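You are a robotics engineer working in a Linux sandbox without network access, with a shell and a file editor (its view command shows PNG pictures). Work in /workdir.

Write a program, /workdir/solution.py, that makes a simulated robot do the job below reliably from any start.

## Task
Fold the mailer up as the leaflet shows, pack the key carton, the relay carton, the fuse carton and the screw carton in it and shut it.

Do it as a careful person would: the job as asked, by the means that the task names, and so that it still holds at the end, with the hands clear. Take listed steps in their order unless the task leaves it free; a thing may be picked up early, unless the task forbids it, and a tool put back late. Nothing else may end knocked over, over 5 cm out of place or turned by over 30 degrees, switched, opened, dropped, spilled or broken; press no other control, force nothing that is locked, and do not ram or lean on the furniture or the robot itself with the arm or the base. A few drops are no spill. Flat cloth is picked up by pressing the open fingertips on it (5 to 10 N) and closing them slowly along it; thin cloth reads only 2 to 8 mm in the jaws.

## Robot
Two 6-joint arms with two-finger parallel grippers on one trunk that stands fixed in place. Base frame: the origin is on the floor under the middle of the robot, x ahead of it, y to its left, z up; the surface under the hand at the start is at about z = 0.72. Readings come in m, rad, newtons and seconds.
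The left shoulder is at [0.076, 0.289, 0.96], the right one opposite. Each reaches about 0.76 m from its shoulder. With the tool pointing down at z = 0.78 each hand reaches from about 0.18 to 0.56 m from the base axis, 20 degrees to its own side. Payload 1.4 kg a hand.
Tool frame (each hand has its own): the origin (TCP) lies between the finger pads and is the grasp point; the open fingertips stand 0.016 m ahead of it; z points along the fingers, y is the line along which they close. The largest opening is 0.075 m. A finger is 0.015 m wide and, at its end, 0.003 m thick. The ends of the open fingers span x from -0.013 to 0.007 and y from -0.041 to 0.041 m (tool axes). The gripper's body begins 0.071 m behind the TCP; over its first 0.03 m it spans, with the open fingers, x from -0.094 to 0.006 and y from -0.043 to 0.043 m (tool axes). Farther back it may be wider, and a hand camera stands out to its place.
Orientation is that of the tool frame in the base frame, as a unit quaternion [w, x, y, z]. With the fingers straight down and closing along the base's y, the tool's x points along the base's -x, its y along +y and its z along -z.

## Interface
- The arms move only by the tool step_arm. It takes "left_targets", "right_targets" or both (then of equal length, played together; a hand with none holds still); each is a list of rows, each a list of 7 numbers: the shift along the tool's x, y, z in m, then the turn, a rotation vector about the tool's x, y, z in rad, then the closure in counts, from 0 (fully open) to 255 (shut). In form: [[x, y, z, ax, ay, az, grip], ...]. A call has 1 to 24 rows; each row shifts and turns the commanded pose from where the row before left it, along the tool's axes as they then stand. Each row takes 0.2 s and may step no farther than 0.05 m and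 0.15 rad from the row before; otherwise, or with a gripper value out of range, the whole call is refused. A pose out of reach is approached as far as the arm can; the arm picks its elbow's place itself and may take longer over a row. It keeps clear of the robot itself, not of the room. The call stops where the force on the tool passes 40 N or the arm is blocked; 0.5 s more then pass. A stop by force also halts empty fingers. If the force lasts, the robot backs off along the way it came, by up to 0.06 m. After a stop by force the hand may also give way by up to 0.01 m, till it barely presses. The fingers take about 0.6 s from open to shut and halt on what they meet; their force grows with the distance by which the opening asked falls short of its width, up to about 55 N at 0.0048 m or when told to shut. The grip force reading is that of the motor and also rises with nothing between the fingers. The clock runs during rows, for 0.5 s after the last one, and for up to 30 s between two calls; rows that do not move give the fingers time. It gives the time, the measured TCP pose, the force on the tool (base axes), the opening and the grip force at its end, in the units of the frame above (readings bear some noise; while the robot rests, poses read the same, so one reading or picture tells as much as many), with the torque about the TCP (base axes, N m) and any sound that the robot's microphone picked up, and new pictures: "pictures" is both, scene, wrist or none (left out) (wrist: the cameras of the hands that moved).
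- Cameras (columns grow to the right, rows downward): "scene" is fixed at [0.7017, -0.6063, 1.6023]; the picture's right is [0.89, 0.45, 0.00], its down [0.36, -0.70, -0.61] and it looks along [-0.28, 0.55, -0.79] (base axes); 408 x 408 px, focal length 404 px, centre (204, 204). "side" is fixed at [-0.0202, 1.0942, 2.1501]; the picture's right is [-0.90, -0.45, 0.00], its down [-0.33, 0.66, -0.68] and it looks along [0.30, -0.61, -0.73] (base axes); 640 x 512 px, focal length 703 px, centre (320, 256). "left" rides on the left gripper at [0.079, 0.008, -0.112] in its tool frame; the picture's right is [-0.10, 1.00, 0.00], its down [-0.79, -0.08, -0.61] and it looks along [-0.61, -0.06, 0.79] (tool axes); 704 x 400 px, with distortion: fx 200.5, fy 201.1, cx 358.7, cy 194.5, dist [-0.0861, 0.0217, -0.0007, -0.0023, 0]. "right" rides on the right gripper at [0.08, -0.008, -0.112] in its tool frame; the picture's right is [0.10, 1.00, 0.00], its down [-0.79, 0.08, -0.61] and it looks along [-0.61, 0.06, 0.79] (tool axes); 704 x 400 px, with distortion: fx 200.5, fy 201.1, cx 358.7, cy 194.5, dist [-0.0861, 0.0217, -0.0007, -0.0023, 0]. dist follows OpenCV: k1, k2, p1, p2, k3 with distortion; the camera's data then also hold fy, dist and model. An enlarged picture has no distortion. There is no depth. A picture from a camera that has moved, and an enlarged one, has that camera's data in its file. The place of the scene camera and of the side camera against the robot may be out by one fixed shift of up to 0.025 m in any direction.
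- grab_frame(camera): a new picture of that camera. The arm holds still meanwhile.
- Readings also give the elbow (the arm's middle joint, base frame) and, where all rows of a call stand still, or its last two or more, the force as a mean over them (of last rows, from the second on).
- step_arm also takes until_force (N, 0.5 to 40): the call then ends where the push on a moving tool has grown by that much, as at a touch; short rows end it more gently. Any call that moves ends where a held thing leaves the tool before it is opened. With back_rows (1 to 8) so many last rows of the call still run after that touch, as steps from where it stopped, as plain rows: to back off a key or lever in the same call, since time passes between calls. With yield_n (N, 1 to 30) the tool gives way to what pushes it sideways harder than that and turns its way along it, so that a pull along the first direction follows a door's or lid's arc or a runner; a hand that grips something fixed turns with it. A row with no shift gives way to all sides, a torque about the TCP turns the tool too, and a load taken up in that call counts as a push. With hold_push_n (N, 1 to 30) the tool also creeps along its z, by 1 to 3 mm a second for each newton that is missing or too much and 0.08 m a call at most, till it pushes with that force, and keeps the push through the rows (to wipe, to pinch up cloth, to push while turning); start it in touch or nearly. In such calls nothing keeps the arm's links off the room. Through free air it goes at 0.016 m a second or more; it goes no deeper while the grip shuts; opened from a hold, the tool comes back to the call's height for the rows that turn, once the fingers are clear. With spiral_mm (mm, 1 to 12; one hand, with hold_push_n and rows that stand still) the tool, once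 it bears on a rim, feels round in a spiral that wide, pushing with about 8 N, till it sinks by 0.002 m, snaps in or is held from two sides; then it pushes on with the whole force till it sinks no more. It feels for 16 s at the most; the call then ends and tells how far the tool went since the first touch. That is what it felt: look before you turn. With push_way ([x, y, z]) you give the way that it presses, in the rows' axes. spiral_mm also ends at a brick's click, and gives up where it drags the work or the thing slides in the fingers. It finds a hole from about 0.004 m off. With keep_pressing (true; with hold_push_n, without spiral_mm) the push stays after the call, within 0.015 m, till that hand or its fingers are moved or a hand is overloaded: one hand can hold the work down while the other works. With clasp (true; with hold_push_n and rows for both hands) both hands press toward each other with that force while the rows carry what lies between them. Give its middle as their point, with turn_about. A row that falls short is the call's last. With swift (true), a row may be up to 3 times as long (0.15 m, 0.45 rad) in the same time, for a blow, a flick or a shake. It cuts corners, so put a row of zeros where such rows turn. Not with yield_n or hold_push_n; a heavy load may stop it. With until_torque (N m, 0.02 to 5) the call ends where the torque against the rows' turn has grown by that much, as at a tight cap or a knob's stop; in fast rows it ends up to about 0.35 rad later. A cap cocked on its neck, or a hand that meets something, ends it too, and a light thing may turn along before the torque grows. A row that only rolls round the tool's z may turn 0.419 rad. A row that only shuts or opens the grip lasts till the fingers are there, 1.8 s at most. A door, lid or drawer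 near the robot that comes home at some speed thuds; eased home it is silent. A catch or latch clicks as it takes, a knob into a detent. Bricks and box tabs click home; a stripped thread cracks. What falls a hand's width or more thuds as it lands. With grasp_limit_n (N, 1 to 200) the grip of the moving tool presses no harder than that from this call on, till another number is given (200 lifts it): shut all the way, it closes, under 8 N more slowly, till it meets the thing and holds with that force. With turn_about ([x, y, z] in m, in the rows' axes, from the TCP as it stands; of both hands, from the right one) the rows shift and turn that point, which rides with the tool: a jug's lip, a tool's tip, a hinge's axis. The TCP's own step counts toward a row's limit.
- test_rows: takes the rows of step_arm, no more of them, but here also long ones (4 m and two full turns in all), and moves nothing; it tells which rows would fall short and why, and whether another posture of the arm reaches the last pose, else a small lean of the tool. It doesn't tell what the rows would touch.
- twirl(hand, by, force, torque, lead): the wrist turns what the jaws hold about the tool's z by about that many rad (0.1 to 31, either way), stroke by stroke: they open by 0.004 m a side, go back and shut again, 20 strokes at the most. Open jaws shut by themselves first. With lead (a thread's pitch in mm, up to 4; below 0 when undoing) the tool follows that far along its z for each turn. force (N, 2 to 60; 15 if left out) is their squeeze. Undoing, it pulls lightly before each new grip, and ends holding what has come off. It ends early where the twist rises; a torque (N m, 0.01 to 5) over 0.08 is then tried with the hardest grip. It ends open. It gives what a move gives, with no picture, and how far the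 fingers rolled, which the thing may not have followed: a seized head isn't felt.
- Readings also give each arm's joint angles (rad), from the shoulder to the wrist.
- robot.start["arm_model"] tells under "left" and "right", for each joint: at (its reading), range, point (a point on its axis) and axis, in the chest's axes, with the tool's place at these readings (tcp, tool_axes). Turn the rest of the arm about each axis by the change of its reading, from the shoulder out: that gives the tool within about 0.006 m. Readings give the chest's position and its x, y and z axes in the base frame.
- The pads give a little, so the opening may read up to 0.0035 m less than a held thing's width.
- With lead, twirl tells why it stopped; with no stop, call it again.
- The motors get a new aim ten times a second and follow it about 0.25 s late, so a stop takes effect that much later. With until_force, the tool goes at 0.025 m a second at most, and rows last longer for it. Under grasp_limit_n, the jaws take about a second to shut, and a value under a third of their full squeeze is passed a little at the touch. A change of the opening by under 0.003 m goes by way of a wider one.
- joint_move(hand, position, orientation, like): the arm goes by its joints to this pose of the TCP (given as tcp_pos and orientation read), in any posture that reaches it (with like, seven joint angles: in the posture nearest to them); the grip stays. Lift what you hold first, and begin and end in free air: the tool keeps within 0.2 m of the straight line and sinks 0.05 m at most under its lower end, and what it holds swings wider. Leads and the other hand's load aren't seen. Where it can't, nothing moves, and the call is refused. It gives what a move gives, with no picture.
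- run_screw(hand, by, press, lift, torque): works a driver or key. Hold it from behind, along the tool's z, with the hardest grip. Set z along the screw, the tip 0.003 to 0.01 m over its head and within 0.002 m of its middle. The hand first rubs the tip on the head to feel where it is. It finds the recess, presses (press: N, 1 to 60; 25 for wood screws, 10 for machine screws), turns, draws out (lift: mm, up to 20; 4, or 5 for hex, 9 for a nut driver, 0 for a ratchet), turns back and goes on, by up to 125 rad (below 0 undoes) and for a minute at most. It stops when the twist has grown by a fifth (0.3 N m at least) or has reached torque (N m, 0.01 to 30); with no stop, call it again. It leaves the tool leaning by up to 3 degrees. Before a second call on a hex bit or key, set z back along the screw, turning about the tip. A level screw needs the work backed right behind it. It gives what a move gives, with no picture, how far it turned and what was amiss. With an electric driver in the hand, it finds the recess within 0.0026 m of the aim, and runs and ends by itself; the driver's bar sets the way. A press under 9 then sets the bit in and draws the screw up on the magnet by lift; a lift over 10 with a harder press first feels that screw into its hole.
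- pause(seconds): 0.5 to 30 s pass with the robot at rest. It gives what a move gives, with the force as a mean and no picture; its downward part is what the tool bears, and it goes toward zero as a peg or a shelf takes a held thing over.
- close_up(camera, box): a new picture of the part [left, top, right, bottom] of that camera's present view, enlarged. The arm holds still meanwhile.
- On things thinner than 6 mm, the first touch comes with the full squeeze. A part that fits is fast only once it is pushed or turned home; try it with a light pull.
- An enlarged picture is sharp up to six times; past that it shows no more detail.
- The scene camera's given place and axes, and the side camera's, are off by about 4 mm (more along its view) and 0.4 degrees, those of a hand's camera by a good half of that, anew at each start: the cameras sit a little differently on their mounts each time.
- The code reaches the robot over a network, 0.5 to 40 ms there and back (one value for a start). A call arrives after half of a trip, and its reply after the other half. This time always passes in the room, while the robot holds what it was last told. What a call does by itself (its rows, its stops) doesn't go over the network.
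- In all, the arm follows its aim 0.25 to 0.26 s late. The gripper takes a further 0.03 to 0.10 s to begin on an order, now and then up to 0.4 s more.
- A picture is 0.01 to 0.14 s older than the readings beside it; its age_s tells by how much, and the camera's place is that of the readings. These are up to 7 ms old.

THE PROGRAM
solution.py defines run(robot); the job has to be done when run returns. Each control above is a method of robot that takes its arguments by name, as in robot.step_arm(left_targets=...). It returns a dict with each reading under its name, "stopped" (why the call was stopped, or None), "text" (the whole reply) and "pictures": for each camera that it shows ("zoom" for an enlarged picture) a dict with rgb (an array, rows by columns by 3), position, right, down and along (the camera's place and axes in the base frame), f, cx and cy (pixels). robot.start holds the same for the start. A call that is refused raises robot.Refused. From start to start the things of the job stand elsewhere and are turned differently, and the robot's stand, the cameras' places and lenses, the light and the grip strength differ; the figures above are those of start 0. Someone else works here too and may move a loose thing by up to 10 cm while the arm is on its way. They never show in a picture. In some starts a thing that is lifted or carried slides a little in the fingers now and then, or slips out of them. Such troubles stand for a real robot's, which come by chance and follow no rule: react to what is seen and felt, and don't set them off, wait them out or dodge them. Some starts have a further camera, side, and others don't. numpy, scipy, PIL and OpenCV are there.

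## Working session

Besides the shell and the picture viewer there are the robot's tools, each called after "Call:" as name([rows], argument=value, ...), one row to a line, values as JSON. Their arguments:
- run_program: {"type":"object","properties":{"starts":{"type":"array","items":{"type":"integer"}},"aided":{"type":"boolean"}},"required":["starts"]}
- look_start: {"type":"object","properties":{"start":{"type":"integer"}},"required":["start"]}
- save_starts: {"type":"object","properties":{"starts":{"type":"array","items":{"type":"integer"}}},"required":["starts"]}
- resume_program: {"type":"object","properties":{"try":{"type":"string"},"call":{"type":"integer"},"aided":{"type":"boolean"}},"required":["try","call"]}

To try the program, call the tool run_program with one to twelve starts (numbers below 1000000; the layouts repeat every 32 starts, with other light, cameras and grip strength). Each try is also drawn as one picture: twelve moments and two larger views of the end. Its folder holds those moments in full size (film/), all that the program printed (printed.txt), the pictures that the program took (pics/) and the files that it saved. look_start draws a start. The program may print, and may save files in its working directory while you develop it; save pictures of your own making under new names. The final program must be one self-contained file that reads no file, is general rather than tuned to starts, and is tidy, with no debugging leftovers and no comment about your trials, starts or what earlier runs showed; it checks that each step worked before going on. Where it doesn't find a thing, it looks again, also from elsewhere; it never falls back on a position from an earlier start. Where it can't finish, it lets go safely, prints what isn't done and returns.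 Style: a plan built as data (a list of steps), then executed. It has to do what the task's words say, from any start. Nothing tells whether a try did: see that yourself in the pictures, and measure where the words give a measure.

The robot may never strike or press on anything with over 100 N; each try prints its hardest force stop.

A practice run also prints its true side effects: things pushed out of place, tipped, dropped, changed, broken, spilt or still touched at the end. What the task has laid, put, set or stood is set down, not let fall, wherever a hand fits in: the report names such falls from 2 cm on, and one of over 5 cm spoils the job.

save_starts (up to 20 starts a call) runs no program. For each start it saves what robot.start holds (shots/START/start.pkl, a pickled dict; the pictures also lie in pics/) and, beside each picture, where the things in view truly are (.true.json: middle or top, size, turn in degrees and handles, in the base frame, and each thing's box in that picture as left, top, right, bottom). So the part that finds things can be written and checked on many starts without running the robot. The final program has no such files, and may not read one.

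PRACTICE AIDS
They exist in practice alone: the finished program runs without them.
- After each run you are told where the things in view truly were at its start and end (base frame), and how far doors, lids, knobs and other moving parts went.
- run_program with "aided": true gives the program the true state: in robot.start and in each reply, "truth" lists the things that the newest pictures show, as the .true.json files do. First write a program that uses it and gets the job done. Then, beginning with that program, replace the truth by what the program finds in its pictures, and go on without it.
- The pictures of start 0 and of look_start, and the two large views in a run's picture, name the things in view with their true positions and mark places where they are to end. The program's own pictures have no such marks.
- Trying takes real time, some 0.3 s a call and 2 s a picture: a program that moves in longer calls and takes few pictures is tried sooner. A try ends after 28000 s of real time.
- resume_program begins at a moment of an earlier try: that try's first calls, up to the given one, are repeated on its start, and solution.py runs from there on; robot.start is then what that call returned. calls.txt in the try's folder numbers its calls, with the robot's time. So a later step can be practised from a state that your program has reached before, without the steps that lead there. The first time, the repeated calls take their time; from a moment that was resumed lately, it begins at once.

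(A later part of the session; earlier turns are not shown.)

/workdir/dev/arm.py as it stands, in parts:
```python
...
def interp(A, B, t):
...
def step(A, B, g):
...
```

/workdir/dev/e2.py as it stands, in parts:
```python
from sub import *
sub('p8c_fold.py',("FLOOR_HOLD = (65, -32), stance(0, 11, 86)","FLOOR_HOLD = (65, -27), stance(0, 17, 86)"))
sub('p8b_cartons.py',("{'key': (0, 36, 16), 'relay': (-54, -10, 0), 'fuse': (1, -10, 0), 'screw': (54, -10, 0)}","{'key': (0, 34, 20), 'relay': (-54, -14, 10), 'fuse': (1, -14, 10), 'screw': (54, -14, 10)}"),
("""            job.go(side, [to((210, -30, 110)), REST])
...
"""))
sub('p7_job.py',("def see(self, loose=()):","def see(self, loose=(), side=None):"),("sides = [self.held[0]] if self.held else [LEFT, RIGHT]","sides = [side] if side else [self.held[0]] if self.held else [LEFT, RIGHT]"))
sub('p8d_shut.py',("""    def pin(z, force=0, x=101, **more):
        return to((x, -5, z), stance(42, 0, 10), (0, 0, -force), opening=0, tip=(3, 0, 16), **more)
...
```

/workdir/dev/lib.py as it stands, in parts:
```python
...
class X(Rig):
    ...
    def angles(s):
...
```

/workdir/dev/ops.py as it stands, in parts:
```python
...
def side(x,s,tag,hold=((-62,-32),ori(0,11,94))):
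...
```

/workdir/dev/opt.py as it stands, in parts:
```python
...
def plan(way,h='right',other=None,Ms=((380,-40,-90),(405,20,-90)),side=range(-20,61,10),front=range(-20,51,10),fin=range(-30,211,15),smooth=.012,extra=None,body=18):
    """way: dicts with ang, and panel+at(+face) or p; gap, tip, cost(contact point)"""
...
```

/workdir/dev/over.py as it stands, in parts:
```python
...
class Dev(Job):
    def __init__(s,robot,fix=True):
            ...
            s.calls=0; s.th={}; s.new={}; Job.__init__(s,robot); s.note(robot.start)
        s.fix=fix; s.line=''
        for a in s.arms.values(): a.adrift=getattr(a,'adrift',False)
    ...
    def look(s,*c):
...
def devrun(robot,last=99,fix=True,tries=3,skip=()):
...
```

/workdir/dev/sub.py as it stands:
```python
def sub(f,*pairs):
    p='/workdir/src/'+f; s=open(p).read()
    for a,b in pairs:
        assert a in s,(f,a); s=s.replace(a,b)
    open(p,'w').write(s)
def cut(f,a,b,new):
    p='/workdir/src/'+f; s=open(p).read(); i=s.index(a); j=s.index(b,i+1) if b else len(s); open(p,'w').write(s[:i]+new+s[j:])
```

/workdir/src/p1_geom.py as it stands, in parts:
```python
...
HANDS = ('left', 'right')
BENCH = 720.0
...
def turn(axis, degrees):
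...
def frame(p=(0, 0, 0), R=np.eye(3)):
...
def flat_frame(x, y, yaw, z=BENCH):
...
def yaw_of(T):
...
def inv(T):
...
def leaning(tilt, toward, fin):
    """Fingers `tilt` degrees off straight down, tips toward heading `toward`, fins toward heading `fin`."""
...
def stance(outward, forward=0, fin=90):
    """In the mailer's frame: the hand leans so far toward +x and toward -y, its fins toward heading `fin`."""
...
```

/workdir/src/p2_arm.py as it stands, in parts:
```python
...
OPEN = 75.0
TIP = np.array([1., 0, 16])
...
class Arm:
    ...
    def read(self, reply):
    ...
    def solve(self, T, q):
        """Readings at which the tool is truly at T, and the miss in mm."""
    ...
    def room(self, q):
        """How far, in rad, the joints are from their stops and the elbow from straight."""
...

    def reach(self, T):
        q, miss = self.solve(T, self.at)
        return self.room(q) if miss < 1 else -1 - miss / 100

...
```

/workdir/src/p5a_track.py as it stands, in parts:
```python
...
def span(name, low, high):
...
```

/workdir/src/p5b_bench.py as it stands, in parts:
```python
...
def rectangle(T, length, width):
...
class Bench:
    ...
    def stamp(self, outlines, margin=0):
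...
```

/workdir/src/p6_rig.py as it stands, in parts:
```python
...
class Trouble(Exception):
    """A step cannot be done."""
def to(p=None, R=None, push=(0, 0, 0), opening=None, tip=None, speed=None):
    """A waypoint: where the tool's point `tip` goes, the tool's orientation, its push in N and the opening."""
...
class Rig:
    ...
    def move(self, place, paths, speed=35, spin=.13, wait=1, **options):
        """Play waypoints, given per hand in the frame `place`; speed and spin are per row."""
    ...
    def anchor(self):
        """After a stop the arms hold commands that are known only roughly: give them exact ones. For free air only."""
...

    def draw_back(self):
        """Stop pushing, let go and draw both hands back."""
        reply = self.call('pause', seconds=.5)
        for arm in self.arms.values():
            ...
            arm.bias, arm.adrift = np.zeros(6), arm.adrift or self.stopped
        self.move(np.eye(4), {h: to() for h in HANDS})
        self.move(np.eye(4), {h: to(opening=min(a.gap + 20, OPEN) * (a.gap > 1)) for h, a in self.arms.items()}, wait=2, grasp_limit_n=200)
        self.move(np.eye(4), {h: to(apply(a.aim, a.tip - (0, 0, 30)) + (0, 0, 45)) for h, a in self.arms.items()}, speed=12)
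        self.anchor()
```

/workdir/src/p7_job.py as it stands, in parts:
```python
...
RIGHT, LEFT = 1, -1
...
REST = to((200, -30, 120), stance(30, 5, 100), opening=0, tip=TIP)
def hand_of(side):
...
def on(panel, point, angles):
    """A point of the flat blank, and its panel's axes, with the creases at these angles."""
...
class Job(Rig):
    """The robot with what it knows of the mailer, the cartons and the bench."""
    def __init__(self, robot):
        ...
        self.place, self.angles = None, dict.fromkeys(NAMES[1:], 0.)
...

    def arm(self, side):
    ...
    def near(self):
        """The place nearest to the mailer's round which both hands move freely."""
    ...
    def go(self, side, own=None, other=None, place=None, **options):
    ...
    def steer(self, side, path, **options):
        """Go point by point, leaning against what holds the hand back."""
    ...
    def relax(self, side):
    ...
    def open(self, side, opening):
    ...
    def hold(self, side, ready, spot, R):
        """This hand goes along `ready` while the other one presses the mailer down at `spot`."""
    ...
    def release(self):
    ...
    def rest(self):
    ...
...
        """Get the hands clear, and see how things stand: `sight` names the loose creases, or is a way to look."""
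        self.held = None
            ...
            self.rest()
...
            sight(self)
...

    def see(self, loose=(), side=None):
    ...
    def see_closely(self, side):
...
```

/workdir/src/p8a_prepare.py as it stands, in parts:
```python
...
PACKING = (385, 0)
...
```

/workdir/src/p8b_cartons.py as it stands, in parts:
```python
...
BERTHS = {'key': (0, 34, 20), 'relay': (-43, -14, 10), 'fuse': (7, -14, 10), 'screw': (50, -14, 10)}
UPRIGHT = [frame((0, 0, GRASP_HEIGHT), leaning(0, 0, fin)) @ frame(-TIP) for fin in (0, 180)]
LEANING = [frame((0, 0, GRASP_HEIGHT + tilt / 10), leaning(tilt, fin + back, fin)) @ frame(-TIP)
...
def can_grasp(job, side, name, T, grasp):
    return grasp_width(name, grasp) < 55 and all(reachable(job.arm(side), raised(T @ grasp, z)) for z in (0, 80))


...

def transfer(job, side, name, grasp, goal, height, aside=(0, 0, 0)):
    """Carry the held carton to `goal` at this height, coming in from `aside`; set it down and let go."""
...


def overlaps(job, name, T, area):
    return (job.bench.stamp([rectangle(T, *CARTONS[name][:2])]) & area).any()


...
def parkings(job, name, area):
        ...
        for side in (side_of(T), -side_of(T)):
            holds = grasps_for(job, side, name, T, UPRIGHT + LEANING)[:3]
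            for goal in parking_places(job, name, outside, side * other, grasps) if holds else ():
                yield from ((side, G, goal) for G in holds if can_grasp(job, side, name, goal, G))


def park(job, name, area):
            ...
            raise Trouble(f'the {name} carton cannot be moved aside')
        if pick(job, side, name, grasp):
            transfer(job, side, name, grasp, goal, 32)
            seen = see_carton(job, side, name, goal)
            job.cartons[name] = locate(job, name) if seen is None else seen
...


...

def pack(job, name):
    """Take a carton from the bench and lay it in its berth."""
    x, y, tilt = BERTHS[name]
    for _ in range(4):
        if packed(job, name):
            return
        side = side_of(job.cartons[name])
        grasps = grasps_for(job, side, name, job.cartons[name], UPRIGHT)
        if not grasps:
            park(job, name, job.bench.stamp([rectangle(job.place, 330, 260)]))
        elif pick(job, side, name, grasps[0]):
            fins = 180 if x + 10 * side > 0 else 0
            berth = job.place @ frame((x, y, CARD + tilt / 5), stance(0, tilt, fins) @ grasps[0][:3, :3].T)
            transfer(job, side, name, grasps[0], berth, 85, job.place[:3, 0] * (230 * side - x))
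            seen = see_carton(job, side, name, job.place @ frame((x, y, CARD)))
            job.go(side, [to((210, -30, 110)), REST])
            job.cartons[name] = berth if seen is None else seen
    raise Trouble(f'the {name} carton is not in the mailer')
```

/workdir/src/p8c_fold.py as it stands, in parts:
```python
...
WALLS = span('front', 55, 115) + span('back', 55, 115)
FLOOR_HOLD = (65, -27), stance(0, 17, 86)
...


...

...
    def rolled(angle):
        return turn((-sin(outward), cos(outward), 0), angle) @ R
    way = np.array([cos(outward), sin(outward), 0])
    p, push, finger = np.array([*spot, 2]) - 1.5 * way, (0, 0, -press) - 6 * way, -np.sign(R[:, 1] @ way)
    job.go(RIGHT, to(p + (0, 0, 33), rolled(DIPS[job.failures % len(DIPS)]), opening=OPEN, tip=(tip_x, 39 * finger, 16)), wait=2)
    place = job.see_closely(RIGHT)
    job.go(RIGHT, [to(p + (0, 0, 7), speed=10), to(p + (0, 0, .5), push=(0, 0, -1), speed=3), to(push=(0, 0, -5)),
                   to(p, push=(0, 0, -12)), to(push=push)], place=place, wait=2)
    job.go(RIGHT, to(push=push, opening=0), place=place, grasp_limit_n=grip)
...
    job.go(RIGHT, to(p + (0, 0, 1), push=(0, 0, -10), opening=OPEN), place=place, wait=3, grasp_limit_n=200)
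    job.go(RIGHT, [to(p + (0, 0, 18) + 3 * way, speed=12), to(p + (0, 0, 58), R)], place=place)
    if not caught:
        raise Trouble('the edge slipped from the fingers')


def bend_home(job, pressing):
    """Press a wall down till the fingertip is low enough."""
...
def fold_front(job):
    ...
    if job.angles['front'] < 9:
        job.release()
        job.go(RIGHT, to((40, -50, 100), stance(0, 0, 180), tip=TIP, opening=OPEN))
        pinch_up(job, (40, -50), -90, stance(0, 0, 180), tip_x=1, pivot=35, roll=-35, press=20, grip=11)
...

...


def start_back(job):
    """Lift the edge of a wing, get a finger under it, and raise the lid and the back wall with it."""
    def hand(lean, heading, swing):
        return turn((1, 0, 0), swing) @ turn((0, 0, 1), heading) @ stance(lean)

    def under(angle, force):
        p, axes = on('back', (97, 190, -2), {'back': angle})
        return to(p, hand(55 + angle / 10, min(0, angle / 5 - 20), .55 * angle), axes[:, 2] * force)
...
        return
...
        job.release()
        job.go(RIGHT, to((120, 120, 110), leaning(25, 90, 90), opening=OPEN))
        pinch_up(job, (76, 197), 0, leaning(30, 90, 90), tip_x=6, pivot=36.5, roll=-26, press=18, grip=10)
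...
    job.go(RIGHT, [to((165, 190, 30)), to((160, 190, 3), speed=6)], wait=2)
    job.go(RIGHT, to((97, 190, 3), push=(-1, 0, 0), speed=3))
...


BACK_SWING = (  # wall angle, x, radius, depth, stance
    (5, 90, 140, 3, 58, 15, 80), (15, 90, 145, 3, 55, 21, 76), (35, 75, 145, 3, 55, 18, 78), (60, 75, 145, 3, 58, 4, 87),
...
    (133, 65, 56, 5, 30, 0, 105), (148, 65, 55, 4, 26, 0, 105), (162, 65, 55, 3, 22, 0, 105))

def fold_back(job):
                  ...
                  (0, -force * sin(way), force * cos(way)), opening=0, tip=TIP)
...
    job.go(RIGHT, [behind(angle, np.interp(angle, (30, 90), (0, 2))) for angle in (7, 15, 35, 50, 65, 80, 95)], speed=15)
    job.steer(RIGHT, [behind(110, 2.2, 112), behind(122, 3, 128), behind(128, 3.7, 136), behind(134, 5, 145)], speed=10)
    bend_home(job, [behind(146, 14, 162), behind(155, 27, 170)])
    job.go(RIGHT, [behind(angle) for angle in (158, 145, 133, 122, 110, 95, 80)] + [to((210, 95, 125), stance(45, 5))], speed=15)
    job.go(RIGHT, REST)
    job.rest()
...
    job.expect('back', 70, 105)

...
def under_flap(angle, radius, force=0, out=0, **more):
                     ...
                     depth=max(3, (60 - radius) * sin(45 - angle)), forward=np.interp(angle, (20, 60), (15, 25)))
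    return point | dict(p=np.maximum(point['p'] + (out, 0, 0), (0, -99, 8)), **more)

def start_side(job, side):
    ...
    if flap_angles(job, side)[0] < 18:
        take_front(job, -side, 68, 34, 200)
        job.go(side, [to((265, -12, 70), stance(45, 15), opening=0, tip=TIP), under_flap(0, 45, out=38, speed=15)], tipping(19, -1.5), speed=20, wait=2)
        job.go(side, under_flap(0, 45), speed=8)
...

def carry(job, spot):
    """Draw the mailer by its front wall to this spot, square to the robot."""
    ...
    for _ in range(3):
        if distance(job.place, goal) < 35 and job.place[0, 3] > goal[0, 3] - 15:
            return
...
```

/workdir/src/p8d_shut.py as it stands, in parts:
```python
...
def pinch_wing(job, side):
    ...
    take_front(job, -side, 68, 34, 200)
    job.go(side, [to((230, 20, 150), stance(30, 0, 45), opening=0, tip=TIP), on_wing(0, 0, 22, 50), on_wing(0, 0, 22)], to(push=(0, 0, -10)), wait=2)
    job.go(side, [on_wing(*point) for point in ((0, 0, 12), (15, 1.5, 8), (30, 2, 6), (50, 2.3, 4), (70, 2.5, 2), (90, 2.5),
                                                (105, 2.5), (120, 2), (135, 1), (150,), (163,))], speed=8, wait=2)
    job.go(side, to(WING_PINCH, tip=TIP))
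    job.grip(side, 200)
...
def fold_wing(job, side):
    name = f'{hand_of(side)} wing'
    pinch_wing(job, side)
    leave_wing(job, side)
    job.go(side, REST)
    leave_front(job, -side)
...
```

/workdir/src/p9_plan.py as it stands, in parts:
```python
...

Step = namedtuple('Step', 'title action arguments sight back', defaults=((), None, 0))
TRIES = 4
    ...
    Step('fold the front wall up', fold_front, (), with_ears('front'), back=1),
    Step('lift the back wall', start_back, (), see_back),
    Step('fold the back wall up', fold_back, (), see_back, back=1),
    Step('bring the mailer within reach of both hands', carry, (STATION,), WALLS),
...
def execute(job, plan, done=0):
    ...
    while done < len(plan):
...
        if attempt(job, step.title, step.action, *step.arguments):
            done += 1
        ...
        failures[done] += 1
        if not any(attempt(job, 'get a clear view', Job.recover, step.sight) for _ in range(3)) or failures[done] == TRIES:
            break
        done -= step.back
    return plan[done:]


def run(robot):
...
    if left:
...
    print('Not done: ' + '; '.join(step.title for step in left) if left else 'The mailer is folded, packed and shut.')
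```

```bash
cd /workdir/dev; python3 - <<'EOF'
from sub import *
cut('p8c_fold.py','def pinch_up','def bend_home','''def pinch_up(job, spot, outward, R, tip_x, pivot, roll, press, grip):
    """Lift a flat panel's edge: one fingertip stands at `spot`, the other dips to the bench and catches the edge, and the hand rolls."""
    def rolled(angle):
        return turn((-sin(outward), cos(outward), 0), angle) @ R
    way = np.array([cos(outward), sin(outward), 0])
    p, push, finger = np.array([*spot, 2]) - 1.5 * way, (0, 0, -press) - 6 * way, -np.sign(R[:, 1] @ way)
    job.go(RIGHT, to(p + (0, 0, 33), rolled(next(job.dips)), opening=OPEN, tip=(tip_x, 39 * finger, 16)), wait=2)
    place = job.see_closely(RIGHT)
    job.go(RIGHT, [to(p + (0, 0, 7), speed=10), to(p + (0, 0, .5), push=(0, 0, -1), speed=3), to(push=(0, 0, -5)),
                   to(p, push=(0, 0, -12)), to(push=push)], place=place, wait=2)
    job.go(RIGHT, to(push=push, opening=0), place=place, grasp_limit_n=grip)
    job.go(RIGHT, [to(p, rolled(-2.5), push, tip=(tip_x, pivot * finger, 16))], place=place, spin=.01)
    job.go(RIGHT, to(p, rolled(roll), push), place=place, spin=.12, wait=2)
    caught = job.arm(RIGHT).gap > 45
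    job.go(RIGHT, to(p + (0, 0, 1), push=(0, 0, -10), opening=OPEN), place=place, wait=3, grasp_limit_n=200)
    job.go(RIGHT, [to(p + (0, 0, 18) + 3 * way, speed=12), to(p + (0, 0, 58), R)], place=place)
    if not caught:
        raise Trouble('the edge slipped from the fingers')


''')
sub('p8c_fold.py',("rolled(next(job.dips))","rolled(DIPS[job.failures % len(DIPS)])"),
("FLOOR_HOLD = (65, -27), stance(0, 17, 86)\n","FLOOR_HOLD = (65, -27), stance(0, 17, 86)\nBACK_HOLD = (55, -15), stance(22, 5, 20)\nDIPS = (3.7, 4.8, 2.8)\n"),
("        overhangs = job.place[0, 3] - 122 < job.bench.edge\n",""),(", dip=6 if overhangs else 1.6)",")"))
cut('p8c_fold.py','def start_back','BACK_SWING','''def see_back(job):
    """With the floor held down, look at the back wall and the lid from the side."""
    job.hold(RIGHT, [to((230, 60, 130), stance(35, 10, 90), opening=0, tip=TIP), to((240, 130, 120), stance(40, 10, 90))], *BACK_HOLD)
    job.see(with_ears('back') + span('right wing', -5, 50))


def start_back(job):
    """Lift the edge of a wing, get a finger under it, and raise the lid and the back wall with it."""
    def hand(lean, heading, swing):
        return turn((1, 0, 0), swing) @ turn((0, 0, 1), heading) @ stance(lean)

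    def under(angle, force):
        p, axes = on('back', (97, 190, -2), {'back': angle})
        return to(p, hand(55 + angle / 10, min(0, angle / 5 - 20), .55 * angle), axes[:, 2] * force)
    if job.angles['back'] > 18:
        return
    if job.angles['back'] < 5 and job.angles['right wing'] < 10:
        job.release()
        job.go(RIGHT, to((120, 120, 110), leaning(25, 90, 90), opening=OPEN))
        pinch_up(job, (76, 197), 0, leaning(30, 90, 90), tip_x=6, pivot=36.5, roll=-26, press=18, grip=10)
    job.hold(RIGHT, to((175, 190, 70), hand(55, -20, 0), tip=(1, -39, 16), opening=OPEN), *BACK_HOLD)
    job.go(RIGHT, [to((165, 190, 30)), to((160, 190, 3), speed=6)], wait=2)
    job.go(RIGHT, to((97, 190, 3), push=(-1, 0, 0), speed=3))
    job.go(RIGHT, [under(angle, 1.5) for angle in (10, 20, 30, 45, 60, 72, 86)], speed=12)
    job.go(RIGHT, [under(angle, 0) for angle in (72, 60, 45, 35, 28)] + [to(on('back', (200, 190, -8), {'back': 28})[0])], speed=25)
    see_back(job)
    job.expect('back', 18, 115)


''')
sub('p8c_fold.py',("""    (15, 90, 145, 3, 55, 21, 76), (35,""","""    (5, 90, 140, 3, 58, 15, 80), (15, 90, 145, 3, 55, 21, 76), (35,"""),
("""(60, 75, 145, 3, 58, 4, 87), (80, 75, 140, 3, 50, -3, 95),
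    (95, 75, 130, 4, 38, -3, 102), (110, 72, 105, 5, 30, 0, 105), (122, 70, 80, 5, 30, 0, 105), (133, 65, 56, 5, 30, 0, 105),
    (148,""","""(60, 75, 145, 3, 58, 4, 87),
    (80, 75, 140, 3, 50, -3, 95), (95, 75, 130, 4, 38, -3, 102), (110, 72, 105, 5, 30, 0, 105), (122, 70, 80, 5, 30, 0, 105),
    (133, 65, 56, 5, 30, 0, 105), (148,"""),
("""    job.hold(RIGHT, [to((225, 170, 80), stance(50, 15, 80)), behind(15, out=85)], (180, -15), stance(28))
    job.go(RIGHT, [behind(angle, np.interp(angle, (30, 90), (0, 2))) for angle in (15, 35,""","""    job.hold(RIGHT, [to((225, 170, 80), stance(50, 15, 80)), behind(7, out=90)], (180, -15), stance(28))
    job.go(RIGHT, [behind(angle, np.interp(angle, (30, 90), (0, 2))) for angle in (7, 15, 35,"""),
("""+ [to((210, 95, 125), stance(45, 5))], speed=15)
    job.go(RIGHT, REST)
    job.rest()
    job.see(with_ears('back'))
""","""+ [to((210, 95, 125), stance(45, 5))], speed=15)
    job.go(RIGHT, REST)
    job.rest()
    job.see(span('back', 45, 125) + with_ears('back')[1:])
"""),
("(0, -99, 4)), **more)","(0, -99, 8)), **more)"),("tipping(14, -1.5)","tipping(19, -1.5)"))
sub('p7_job.py',("""    def recover(self, creases):
        \"\"\"Get the hands clear, and see how things stand.\"\"\"""","""    def recover(self, sight):
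        \"\"\"Get the hands clear, and see how things stand: `sight` names the loose creases, or is a way to look.\"\"\""""),
("""        if creases is not None:
            self.see(creases)
""","""        if callable(sight):
            sight(self)
        elif sight is not None:
            self.see(sight)
"""),("self.cartons, self.bench, self.route, self.held = {}, None, None, None","self.cartons, self.bench, self.route, self.held, self.failures = {}, None, None, None, 0"))
sub('p9_plan.py',("'title action arguments creases back'","'title action arguments sight back'"),("step.creases","step.sight"),
("start_back, (), with_ears('back'))","start_back, (), see_back)"),("fold_back, (), with_ears('back'), back=1)","fold_back, (), see_back, back=1)"),
("        step = plan[done]\n","        step, job.failures = plan[done], failures[done]\n"),
("        done -= step.back\n    return","        done -= step.back\n    job.release()\n    return"))
sub('p9_plan.py',("    job.release()\n    return","    return"))
sub('p9_plan.py',("    left = execute(Job(robot), PLAN)\n","    job = Job(robot)\n    left = execute(job, PLAN)\n    if left:\n        attempt(job, 'get the hands clear', Job.recover, None)\n"))
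EOF
cat ../src/p8a_prepare.py | sed -n 1,181p
```

```text
# ---------------------------------------------------------------- steps: getting ready

STATION = (395, -70)
PACKING = (385, 0)
SWEPT = ((0, 0, 400, 300), (130, 190, 260, 100), (0, -15, 660, 60))     # middle and size of where the hands go low
CALIBRATION = (((150, -20, 130), (0, 0, 180)), ((160, 50, 100), (25, 110, 195)),
               ((140, -30, 70), (10, 135, 135)), ((150, 10, 70), (30, 180, 100)))
LOOKOUTS = (((330, 360, 160), (0, 0, 135)), ((430, 400, 180), (0, 0, 180)), ((300, 470, 170), (10, 90, 160)), ((400, 290, 170), (0, 0, 170)))


def look_from(job, place, p, lean):
    point = to(p, leaning(*lean), opening=OPEN, tip=TIP)
    job.go(RIGHT, point, point, place, wait=2)
    return job.look(*HANDS)


def blank_sights(views, place):
    fits = [(view, *fit_flat(view, find_blank([view], place)[0])) for view in views if view.arm]
    return [(view, T, info) for view, T, info, found in fits
            if found > 100 and abs((view.pose @ T)[2, 3] - BENCH) < 40 and (view.pose @ T)[2, 2] > cos(7)]


def calibrated(job, sights):
    if len({view.arm for view, _, _ in sights}) == 2:
        job.place, error = calibrate(job.arms, sights, job.place)
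        for arm in job.arms.values():
            arm.aim = arm.pose()
        return error < 2


def survey(job):
    """Find the blank, calibrate both arms on it, then map the bench and the cartons."""
    views = job.look('scene', *HANDS)
    job.place = find_blank(views)[0]
    sights, views = blank_sights(views, job.place), views[1:]
    calibrated(job, sights)
    for place, (p, lean) in [(job.near(), pose) for pose in CALIBRATION] + [(ROOM, pose) for pose in LOOKOUTS[:2]]:
        views += look_from(job, place, p, lean)
        sights += blank_sights(views[-2:], job.place)
    if len(sights) < 8 or not calibrated(job, sights):
        raise Trouble('the blank was not seen well enough')
    for view in views:
        view.pose = view.arm.chain(view.q + view.arm.error(view.q))[0] @ view.arm.mount
    for name in CARTONS:
        job.cartons[name] = locate(job, name, views)
    job.bench = Bench(views, footprint(job.place) + [rectangle(T, *CARTONS[name][:2]) for name, T in job.cartons.items()])


def locate(job, name, views=()):
    """Find a carton anywhere in these views, or else from further lookouts."""
    sights = [(LIKELY, None)]
    for lookout in (*LOOKOUTS, None):
        sights += [sight_carton(view, name, view.pose[:3, 3] + 100 * view.pose[:3, 2], 300) for view in views]
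        score, T = max(sights, key=lambda sight: sight[0])
        if score > SURE or lookout is None:
            break
        views = look_from(job, ROOM, *lookout)
    if T is None:
        raise Trouble(f'the {name} carton is not seen')
    return T


def between(A, B, t):
    return flat_frame(*(A[:2, 3] + t * (B[:2, 3] - A[:2, 3])), yaw_of(A) + t * wrap(yaw_of(B) - yaw_of(A)))


def distance(A, B):
    """How far the mailer's rim moves from one place to the other."""
    return np.linalg.norm(A[:2, 3] - B[:2, 3]) + 200 * abs(np.radians(wrap(yaw_of(A) - yaw_of(B))))


def plan_route(job):
    """Choose where the blank is to lie, and a way there that keeps clear of all that has to stay."""
    def route(shift):
        n = int((distance(job.place, goal) + np.hypot(*shift)) / 7) + 2
        return [frame((*(shift * sin(180 * t)), 0)) @ between(job.place, goal, t) for t in np.linspace(0, 1, n)]

    def cost(shift):
        return np.mean([max(0, 50 - bench.clearance(place)) ** 2 for place in route(shift)]) / 20 + np.hypot(*shift) / 10
    bench = job.bench
    x = STATION[0] if bench.edge < 257 else np.clip(STATION[0], bench.edge + 66, bench.edge + 88)
    goal = min((flat_frame(x, y, -90) for y in range(STATION[1], -171, -10)), key=lambda T: max(0, 18 - bench.clearance(T)) - T[1, 3] / 20)
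    shifts = sorted(np.mgrid[-90:91:30, -150:61:30].reshape(2, -1).T, key=cost)
    job.route = route(next((shift for shift in shifts if can_slide(job, route(shift))), shifts[0]))


def working_area(job):
    """The part of the bench that the blank and the hands sweep."""
    areas = [outline for place in job.route[::3] + job.route[-1:] for outline in footprint(place)]
    for place in job.route[-1], flat_frame(*STATION, -90):
        areas += [rectangle(place @ frame((x, y, 0)), length, width) for x, y, length, width in SWEPT]
    return job.bench.stamp(areas, 30)


NOOKS = {1: (162, -68, -45), 2: (162, 68, 45), 3: (116, 128.5, 15), 4: (97, 241, 35)}
CAGES = [((a, side), (b, -side)) for side in (RIGHT, LEFT) for a, b in ((1, 2), (2, 1), (1, 4), (4, 1), (1, 3), (3, 1), (3, 3))]


def nook_point(place, nook, out=0):
    (x, y, way), side = NOOKS[nook[0]], nook[1]
    return apply(place, (side * (x + out * cos(way)), y + out * sin(way), 0))


def poking(side, p):
    """A comfortable orientation for a fingertip at p on the bench."""
    way = p[:2] - SHOULDER * (1, -side)
    x, y = unit(way) * np.clip((np.hypot(*way) - 410) / 5, 0, 30) - (np.interp(p[0], (180, 270), (30, 0)), 0)
    return leaning(np.hypot(x, y), np.degrees(np.arctan2(y, x)), side * np.interp(p[0], (220, 330), (85, 60)))


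def reachable(arm, T, room=.12):
    corners = apply(T, [(86, 0, -117), (-94, 43, -70), (-94, -43, -70), (6, 43, -70), (6, -43, -70)])
    return corners[0, 0] > 197 and corners[:, 0].min() > 172 and arm.reach(T) > room


def cage_reach(job, cage, route):
    """For how many places of the route the two hands can keep their fingertips in these nooks."""
    for i in range(0, len(route) + 2, 3):
        right, left = (nook_point(route[min(i, len(route) - 1)], nook, 15 * (i == 0)) for nook in cage)
        if left[1] - right[1] < 130 or not all(
                p[0] > max(job.bench.edge + 10, 180) and reachable(job.arm(side), frame(p, poking(side, p)) @ frame(-TIP))
                for side, p in ((RIGHT, right), (LEFT, left))):
            return max(i - 2, 0)
    return len(route)


def best_cage(job, route):
    return max(((cage_reach(job, cage, route), cage) for cage in CAGES), key=lambda choice: choice[0])


def can_slide(job, route):
    count = best_cage(job, route)[0]
    return count == len(route) or count > 5 and can_slide(job, route[count - 1:])


def slide_along(job, cage, route):
    def paths(points):
        return {hand_of(side): points(side, nook, mate) for side, nook, mate in zip((RIGHT, LEFT), cage, cage[::-1])}

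    def at(side, nook, place, out=0, z=0, **more):
        p = nook_point(place, nook, out)
        return to(p - z * poking(side, p)[:, 2], poking(side, p), opening=0, tip=TIP, **more)

    def sliding(side, nook, mate):
        z = np.clip(job.tip(side)[2], -4, 4)
        return [at(side, nook, B, z=z, push=unit(nook_point(B, mate) - nook_point(B, nook)) + (0, 0, -2)
                   + unit(nook_point(B, nook) - nook_point(A, nook))) for A, B in zip([job.place] + stretch, stretch)]
    job.move(np.eye(4), paths(lambda side, nook, _: at(side, nook, route[0], 15, 100)), wait=2)
    job.see()
    if distance(job.place, route[0]) > 25:
        return
    job.move(np.eye(4), paths(lambda side, nook, _: [at(side, nook, job.place, 13, 14, speed=22), at(side, nook, job.place, 13, push=(0, 0, -2), speed=4)]), wait=2)
    for stretch in [[job.place]] + [route[i:i + 5] for i in range(1, len(route), 5)] + [route[-1:]]:
        job.move(np.eye(4), paths(sliding), speed=9)
        job.place = stretch[-1]
        if max(np.linalg.norm(job.tip(side) - job.aim(side)) for side in (RIGHT, LEFT)) > 35:
            break
        for arm in job.arms.values():
            arm.steer()
    for side in (RIGHT, LEFT):
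        job.relax(side)
    job.move(np.eye(4), paths(lambda side, nook, _: [at(side, nook, job.place, 4), at(side, nook, job.place, 8, 12, speed=6),
                                                     at(side, nook, job.place, 8, 110)]))
    job.rest()
    job.see()


def slide(job):
    """Cage the flat blank between two fingertips, set in opposite nooks of its outline, and slide it."""
    for _ in range(8):
        if distance(job.place, job.route[-1]) < 24:
            return job.rest()
        ahead = job.route[min(int(np.argmin([distance(job.place, T) for T in job.route])) + 3, len(job.route) - 1):]
        route = [between(job.place, ahead[0], t) for t in np.linspace(0, 1, int(distance(job.place, ahead[0]) / 7) + 2)] + ahead[1:]
        count, cage = best_cage(job, route)
        if count < 2:
            break
        slide_along(job, cage, route[:count])
    raise Trouble('the blank is not at the working place')
```

```bash
cd /workdir/dev; python3 - <<'EOF'
from sub import *
sub('p8c_fold.py',("    job.see(span('back', 45, 125) + with_ears('back')[1:])\n","    job.see(with_ears('back'))\n"),
("""    job.hold(RIGHT, [to((225, 170, 80), stance(50, 15, 80)), behind(7""","""    if 75 < job.angles['back'] < 105:
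        return
    job.hold(RIGHT, [to((225, 170, 80), stance(50, 15, 80)), behind(7"""))
cut('p8b_cartons.py','def transfer','def overlaps','''def lift(job, side, height):
    job.move(np.eye(4), {hand_of(side): tool_to(raised(job.arm(side).aim, height), speed=15)}, wait=0, carrying=True)


def holds(job, side, name, grasp):
    return job.arm(side).gap > grasp_width(name, grasp) - 6


def bring(job, side, name, grasp, over):
    job.move(np.eye(4), {hand_of(side): tool_to(over)}, speed=25, wait=2, carrying=True)
    if not holds(job, side, name, grasp):
        raise Trouble(f'the {name} carton slipped out')


def set_down(job, side, name, grasp, goal, height):
    """Carry the held carton to `goal` at this height, see how it sits in the fingers, set it down and let go."""
    hand, arm = hand_of(side), job.arm(side)
    bring(job, side, name, grasp, raised(goal @ grasp, height))
    expected = arm.pose() @ inv(grasp)
    seen = see_carton(job, side, name, expected, 30)
    if seen is not None:
        shift = inv(expected) @ seen
        goal = goal @ frame((-shift[0, 3] * abs(grasp[1, 1]), -shift[1, 3] * abs(grasp[0, 1]), 0))
    job.cartons[name] = goal
    job.move(np.eye(4), {hand: [tool_to(raised(goal @ grasp, 15), speed=12), tool_to(goal @ grasp, speed=4)]}, wait=2, carrying=True)
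    job.move(np.eye(4), {hand: to(opening=grasp_width(name, grasp) + 11)}, wait=2, grasp_limit_n=200)
    job.move(np.eye(4), {hand: tool_to(raised(arm.aim, max(height, 70)), speed=15)}, wait=2)


@contextmanager
def minding(job, side, name, grasp, way=()):
    """If carrying goes wrong, take the carton back along `way` to where it lay, or see where it has got to."""
    origin, arm = job.cartons[name], job.arm(side)
    try:
        yield
    except (Trouble, job.robot.Refused):
        job.halt()
        held, under = holds(job, side, name, grasp), arm.pose() @ inv(grasp)
        lift(job, side, max(BENCH + 90 - under[2, 3], 0))
        if held:
            for pose in way:
                bring(job, side, name, grasp, pose)
            set_down(job, side, name, grasp, origin, 85)
        else:
            job.open(side, OPEN)
            under = flat_frame(*under[:2, 3], yaw_of(under))
            seen = see_carton(job, side, name, under, 200)
            job.cartons[name] = under if seen is None else seen
        raise


''')
sub('p8b_cartons.py',("""            transfer(job, side, name, grasp, goal, 32)
""","""            with minding(job, side, name, grasp):
                lift(job, side, 32)
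                set_down(job, side, name, grasp, goal, 32)
"""),
("""        if pick(job, side, name, grasp):
""","""        job.go(-side, ASIDE, place=ROOM)
        if pick(job, side, name, grasp):
"""),
("""            holds = grasps_for(job, side, name, T, UPRIGHT + LEANING)[:3]
            for goal in parking_places(job, name, outside, side * other, grasps) if holds else ():
                yield from ((side, G, goal) for G in holds if""","""            handy = grasps_for(job, side, name, T, UPRIGHT + LEANING)[:3]
            for goal in parking_places(job, name, outside, side * other, grasps) if handy else ():
                yield from ((side, G, goal) for G in handy if"""),
("all(reachable(job.arm(side), raised(T @ grasp, z)) for z in (0, 80))","all(reachable(job.arm(side), raised(T @ grasp, z), elbow=2.3) for z in (0, 80))"),
("UPRIGHT = [","ASIDE = to((380, 340, 160), leaning(0, 0, 135), tip=TIP)\nWIDE = REST | dict(p=(285, -20, 125), opening=OPEN)\nUPRIGHT = ["))
cut('p8b_cartons.py','def pack(job',None,'''def pack(job, name):
    """Take a carton from the bench and lay it in its berth, coming in from the side, ahead of the lid's wings."""
    x, y, tilt = BERTHS[name]
    for _ in range(5):
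        job.go(RIGHT, WIDE, WIDE, job.near(), wait=2)
        job.see(WALLS)
        if packed(job, name):
            return job.rest()
        side = side_of(job.cartons[name])
        grasp = next(iter(grasps_for(job, side, name, job.cartons[name], UPRIGHT)), None)
        if grasp is None:
            park(job, name, job.bench.stamp([round_box(job.place)], 30))
        elif pick(job, side, name, grasp):
            berth = frame((x, y, CARD + tilt / 5), stance(0, tilt, 180 * (x + 10 * side > 0)) @ grasp[:3, :3].T)
            beside = raised(job.place @ frame((285 * side - x, -10 - y, 0)) @ berth @ grasp, 85)
            with minding(job, side, name, grasp, [beside]):
                lift(job, side, 85)
                bring(job, side, name, grasp, beside)
                job.see(side=-side)
                set_down(job, side, name, grasp, job.place @ berth, 85)
            seen = see_carton(job, side, name, job.place @ frame((x, y, CARD)))
            job.cartons[name] = job.place @ berth if seen is None else seen
            job.go(side, to((210, -30, 110)))
    raise Trouble(f'the {name} carton is not in the mailer')
''')
sub('p8a_prepare.py',("""def working_area(job):""","""def round_box(place):
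    \"\"\"Where a hand that takes a carton would brush the folded box or its open lid.\"\"\"
    return rectangle(place @ frame((0, 150, 0)), 490, 500)


def working_area(job):"""),("return job.bench.stamp(areas, 30)","return job.bench.stamp(areas + [round_box(flat_frame(*PACKING, -90))], 30)"),
("def reachable(arm, T, room=.12):","def reachable(arm, T, elbow=np.pi):"),("arm.reach(T) > room","arm.reach(T, elbow) > .12"))
sub('p2_arm.py',("""    def reach(self, T):
        q, miss = self.solve(T, self.at)
        return self.room(q) if miss < 1 else -1 - miss / 100""","""    def reach(self, T, elbow=np.pi):
        \"\"\"The room at pose T; below 0 if it is out of reach or needs the elbow bent further than this.\"\"\"
        q, miss = self.solve(T, self.at)
        return self.room(q) if miss < 1 and q[2] < elbow else -1 - miss / 100"""))
sub('p6_rig.py',("""    def draw_back(self):
        \"\"\"Stop pushing, let go and draw both hands back.\"\"\"
""","""    def halt(self):
        \"\"\"Stop pushing, and take up the commands from where the arms are.\"\"\"
"""),("""        self.move(np.eye(4), {h: to() for h in HANDS})
""","""        self.move(np.eye(4), {h: to() for h in HANDS})

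    def draw_back(self):
        \"\"\"Let go and draw both hands back.\"\"\"
        self.halt()
"""))
EOF
sed -n 1,16p ../src/p1_geom.py; grep -n "reachable(" ../src/*.py *.py | cut -c1-110; grep -n "pinch_wing" ../runs/092_start70/trace.txt | head -6 | cut -c1-160; ls ../runs/092_start70/*.st | tr '\n' ' ' | sed 's/..\/runs\/092_start70\///g'; cat dry2.py | head -40
```

```text
import itertools
import re
from collections import Counter, namedtuple

import cv2
import numpy as np
from scipy.ndimage import distance_transform_edt
from scipy.optimize import least_squares
from scipy.spatial.distance import cdist
from scipy.spatial.transform import Rotation

# ---------------------------------------------------------------- geometry

HANDS = ('left', 'right')
BENCH = 720.0

../src/p8a_prepare.py:118:def reachable(arm, T, elbow=np.pi):
../src/p8a_prepare.py:128:                p[0] > max(job.bench.edge + 10, 180) and reachable(job.arm(side), fr
../src/p8b_cartons.py:32:    return grasp_width(name, grasp) < 55 and all(reachable(job.arm(side), raised(T @ 
t32.py:12:                if reachable(a,T): best.append((round(a.reach(T),2),tilt,fin))
402:#388 778s pinch_wing:18 R[133,84,122] e[-2,-1,0] F[0,0,0] L[-67,-63,31] e[1,-1,-3] F[1,0,13] gap2.2 
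403:#389 784s pinch_wing:19 R[58,55,122] e[5,7,0] F[1,0,0] 
404:#390 784s pinch_wing:21 R[58,68,122] e[4,8,1] F[1,1,2] 
405:#391 786s pinch_wing:22 R[57,67,121] e[3,7,0] F[0,1,0] 
406:#392 787s pinch_wing:23 R[57,67,121] e[3,7,0] F[0,0,1] 
419:#405 812s pinch_wing:18 R[136,82,121] e[2,-3,-2] F[0,-1,0] L[-67,-60,32] e[1,3,-2] F[1,0,12] gap2.2 
s115.st s134.st s155.st s160.st s166.st s172.st s178.st s195.st s21.st s211.st s225.st s239.st s248.st s277.st s308.st s31.st s317.st s326.st s337.st s349.st s360.st s372.st s384.st s401.st s41.st s417.st s434.st s451.st s51.st s61.st s91.st """Plays the plan with ideal arms; reports reach per step."""
import sys; sys.path.insert(0,'/workdir/dev')
import lib
from lib import *
import multiprocessing as mp
cv2.setNumThreads(1)
def callers():
    f=sys._getframe(); o={}
    while f: o.setdefault(f.f_code.co_name,f); f=f.f_back
    return o
class R_:
    class Refused(Exception): pass
class Dry(Job):
    def __init__(s,n):
        r=R_(); r.start=load(n); Job.__init__(s,r); th=truth(n); m=th['mailer']; s.place=flat_frame(*np.array(m['centre'][:2])*1e3,m['yaw']); s.worst=[]; s.t=0; s.log=[]; s.trace=[]
        s.cartons={k:flat_frame(*np.array(th[k+' carton']['centre'][:2])*1e3,th[k+' carton']['yaw']+90*(k in('fuse','screw'))) for k in CARTONS}
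        s.bench=Bench([View(p) for p in r.start['pictures'].values()],footprint(s.place)+[rectangle(T,CARTONS[k][0]+30,CARTONS[k][1]+30) for k,T in s.cartons.items()])
        for a in s.arms.values():
            a.command=(lambda T,push,a=a,f=a.command: s.cmd(a,f,T,push))
    def cmd(s,a,f,T,push):
        c=f(T,push); cam=apply(c,(86,0,-117)); plat=(cam[0]-190)/200 if 735<cam[2]<880 else 1; q,miss=a.solve(T,a.goal)
        room=a.room(q) if miss<1 else -1
        if room<.05:
            A=inv(T)@a.chain(a.goal+a.error(a.goal))[0]; room=-round(np.degrees(np.linalg.norm(untwist(A)[3:]))+100*int(np.linalg.norm(apply(A,a.tip)-a.tip)),1)
        s.trace.append((a.hand,T,a.opening,s.place,dict(s.angles)))
        if min(room,plat)<.1:
            fs=[v for k,v in callers().items() if 'p8' in v.f_code.co_filename or k=='one']; s.worst.append((round(min(room,plat),2),a.hand[0]+'P'*int(plat<room),f'{fs[0].f_code.co_name}:{fs[0].f_lineno}'))
        return c
    def call(s,c,**k):
        s.t+=.6+.2*len(k.get('left_targets',k.get('right_targets',[]))); C=callers(); s.clicks+=1
        for h,a in s.arms.items():
            a.q=a.goal.copy(); a.force=np.zeros(3)
            if h+'_targets' in k:
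                a.gap=a.opening
                if a.opening==0:
                    for n,g in(('take_front',2),('pinch_up',60),('lock_side',9),('pinch_wing',7),('pick',0),('transfer',0)):
                        if n in C: a.gap=g or C[n].f_locals['width']-1.5; break
        return dict(stopped=None,text='')
    def see(s,loose=(),side=None): s.t+=2
    def see_closely(s,side): return s.place
```

```bash
cd /workdir/dev; export OMP_NUM_THREADS=1 OPENBLAS_NUM_THREADS=1; python3 - <<'EOF'
from sub import *
sub('p1_geom.py',("from collections import Counter, namedtuple\n","from collections import Counter, namedtuple\nfrom contextlib import contextmanager\n"))
sub('p8b_cartons.py',("        if held:\n            for pose","        job.anchor()\n        if held:\n            for pose"))
sub('p8d_shut.py',("""    take_front(job, -side, 68, 34, 200)
""","""    carry(job, PACKING, 25)
    take_front(job, -side, 16, 34, 200)
"""),("to(push=(0, 0, -10)), wait=2)","to(push=(0, 0, -20)), wait=2)"),
("""    job.go(side, [on_wing(*point) for point in ((0, 0, 12), (15, 1.5, 8), (30, 2, 6), (50, 2.3, 4), (70, 2.5, 2), (90, 2.5),
                                                (105, 2.5), (120, 2), (135, 1), (150,), (163,))], speed=8, wait=2)
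""","""    job.steer(side, [on_wing(*point) for point in ((0, 0, 12), (15, 1.5, 8), (30, 2, 6), (50, 2.3, 4), (70, 2.5, 2), (90, 2.5))], speed=8)
    job.go(side, [on_wing(105, 2.5), on_wing(120, 2)], speed=8, wait=0)
    job.relax(side)
    job.go(side, [on_wing(135, 1), on_wing(150), on_wing(163)], speed=8, wait=2)
"""),("""    name = f'{hand_of(side)} wing'
    pinch_wing""","""    name = f'{hand_of(side)} wing'
    if 90 < job.angles[name] < 125:
        return
    pinch_wing"""))
sub('p8c_fold.py',("def carry(job, spot):","def carry(job, spot, near=35):"),("distance(job.place, goal) < 35 and","distance(job.place, goal) < near and"))
s=open('dry2.py').read().replace("('pick',0),('transfer',0)","('pick',0),('lift',60),('bring',60),('set_down',60)"); open('dry2.py','w').write(s)
EOF
sed -n 41,80p dry2.py; time python3 dry2.py 31 2>&1 | cut -c1-210
```

```text
    def expect(s,n,lo,hi): s.angles[n]=30 if lo in(20,18) else 5 if hi==30 else 90
lib.see_carton=lambda job,side,name,T,span=0:T
def one(n):
    j=Dry(n); o=f'{n} edge{j.bench.edge:.0f}'; t0=time.time()
    for a,side in((j.arms['left'],-1),(j.arms['right'],1)): j.go(side,to(LOOKOUTS[1][0],leaning(*LOOKOUTS[1][1]),tip=TIP),place=ROOM)
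    for k,st in enumerate(PLAN[1:last],1):
        j.worst=[]; was={k:v for k,v in j.cartons.items()}
        if st.action is square_back: j.angles['back']=70
        try: st.action(j,*st.arguments)
        except Trouble as e: o+=f' [{st.title}: {e}]'; break
        if st.action is plan_route: o+=f' st{ints(j.route[-1][:2,3])}'
        if st.action is clear and was[st.arguments[0]] is not j.cartons[st.arguments[0]]: o+=f' {st.arguments[0][0]}{ints(j.cartons[st.arguments[0]][:2,3])}'
        if j.worst: o+=f' {k}:'+','.join(map(str,min(j.worst)))
    return o+f' t={j.t:.0f} cpu{time.time()-t0:.0f}'
if __name__=='__main__':
    last=int(sys.argv[1]); print('\n'.join(mp.Pool(2).map(one,eval(sys.argv[2]))))
Traceback (most recent call last):
  File "/workdir/dev/dry2.py", line 56, in <module>
    last=int(sys.argv[1]); print('\n'.join(mp.Pool(2).map(one,eval(sys.argv[2]))))
                                                                   ~~~~~~~~^^^
IndexError: list index out of range
real	0m1.323s
user	0m0.638s
sys	0m0.269s
```

```bash
cd /workdir/dev; export OMP_NUM_THREADS=1 OPENBLAS_NUM_THREADS=1; time python3 dry2.py 28 "range(32)" 2>&1 | sed 's/ t=.*//' | cut -c1-200
```

```text
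0 edge222 st[395,-70] k[460,-420]
1 edge118 st[395,-70] k[320,320] r[460,300] f[500,-380] s[440,-440]
2 edge172 st[395,-70] f[480,-340] s[300,-400]
3 edge268 st[356,-70] r[420,320] f[460,-380] s[500,-460]
4 edge262 st[350,-70] k[420,320] r[520,380] f[520,-380]
5 edge168 st[395,-70] f[380,-460] s[480,-400]
6 edge308 st[395,-70] k[520,340] r[440,320] f[460,-360] s[520,-420]
7 edge158 st[395,-110] k[400,320] s[300,-420] 9:-2.6,r,fold_back:111
8 edge228 st[395,-150] k[380,320] r[520,300] f[300,-460] s[480,-440] 8:-2.0,r,start_back:89 9:-6.3,r,fold_back:111
9 edge268 st[356,-70] r[500,300] f[320,-460] s[460,-380]
10 edge268 st[356,-70] r[520,300] f[520,-380] s[380,-460]
11 edge158 st[395,-70] k[460,320] s[480,-360]
12 edge318 st[395,-70] k[500,300] r[360,320]
13 edge222 st[395,-70] k[500,300] f[460,-360]
14 edge222 st[395,-70] k[460,320] f[480,-340]
15 edge226 st[395,-70] k[460,340] f[520,-380] s[460,-440]
16 edge178 st[395,-70] k[440,320] f[300,-420] s[460,-380]
17 edge182 st[395,-70] s[460,-380]
18 edge122 st[395,-110] k[380,320] r[520,320] s[300,-480] 9:-2.6,r,fold_back:111
19 edge178 st[395,-70] k[500,300] r[340,320] s[480,-360]
20 edge262 st[350,-70] k[500,300] r[360,320] s[500,-460]
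21 edge272 st[360,-70] k[500,320] r[520,400] s[520,-380]
22 edge178 st[395,-80] k[320,320] r[460,300] f[300,-400] s[460,-380] 9:-0.1,r,fold_back:111
23 edge212 st[395,-70] k[440,320] r[480,400]
24 edge255 st[395,-80] r[320,320] s[300,-440] 9:-0.0,r,fold_back:111
25 edge222 st[395,-70] k[380,340] f[300,-400]
26 edge218 st[395,-70] f[480,-340] s[300,-400]
27 edge282 st[370,-70] k[520,300] r[380,320] f[340,-460] s[520,-380]
28 edge166 st[395,-70] k[320,320] r[500,300] f[480,-360] s[320,-440]
29 edge162 st[395,-70] k[360,320] f[460,-540] s[240,-580]
30 edge162 st[395,-80] f[400,-460] s[300,-400] 9:-0.1,r,fold_back:111
31 edge178 st[395,-70] k[320,340] r[460,300] f[300,-400]
real	1m43.389s
user	3m22.118s
sys	0m0.439s
```

```bash
cd /workdir; cat > solution.py <<'EOF'
import sys; sys.path.insert(0,'/workdir/dev')
from over import *
def run(robot): devrun(robot,fix=False,tries=3)
EOF
sed -i "s/s.fix=fix; s.line=''/s.fix=fix; s.line=''; s.failures=0/" dev/over.py; cat dev/lg.sh
```

```text
#!/bin/bash
cd /workdir; n=$(ls runs | sort -n | tail -1 | cut -d_ -f1)
for r in runs/${n}_*; do echo "== $r"; if [ -n "$1" ]; then cat $r/log.txt; else grep -v 'locate\|pick:\|transfer:\|park:\|pack:' $r/log.txt | awk '/see#/ && !/BAD|\+|tilt/ {split($2,a,"/"); if (a[1]>0.6) next} /^[0-9]+ [a-z_]+ #[0-9]+ [0-9]+s/ {printf "%s%s ", $1,$3; nl=1; next} {if(nl){print ""; nl=0}; print}'; fi | cut -c1-230; grep -A12 Traceback $r/printed.txt | tail -8; done; date
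```

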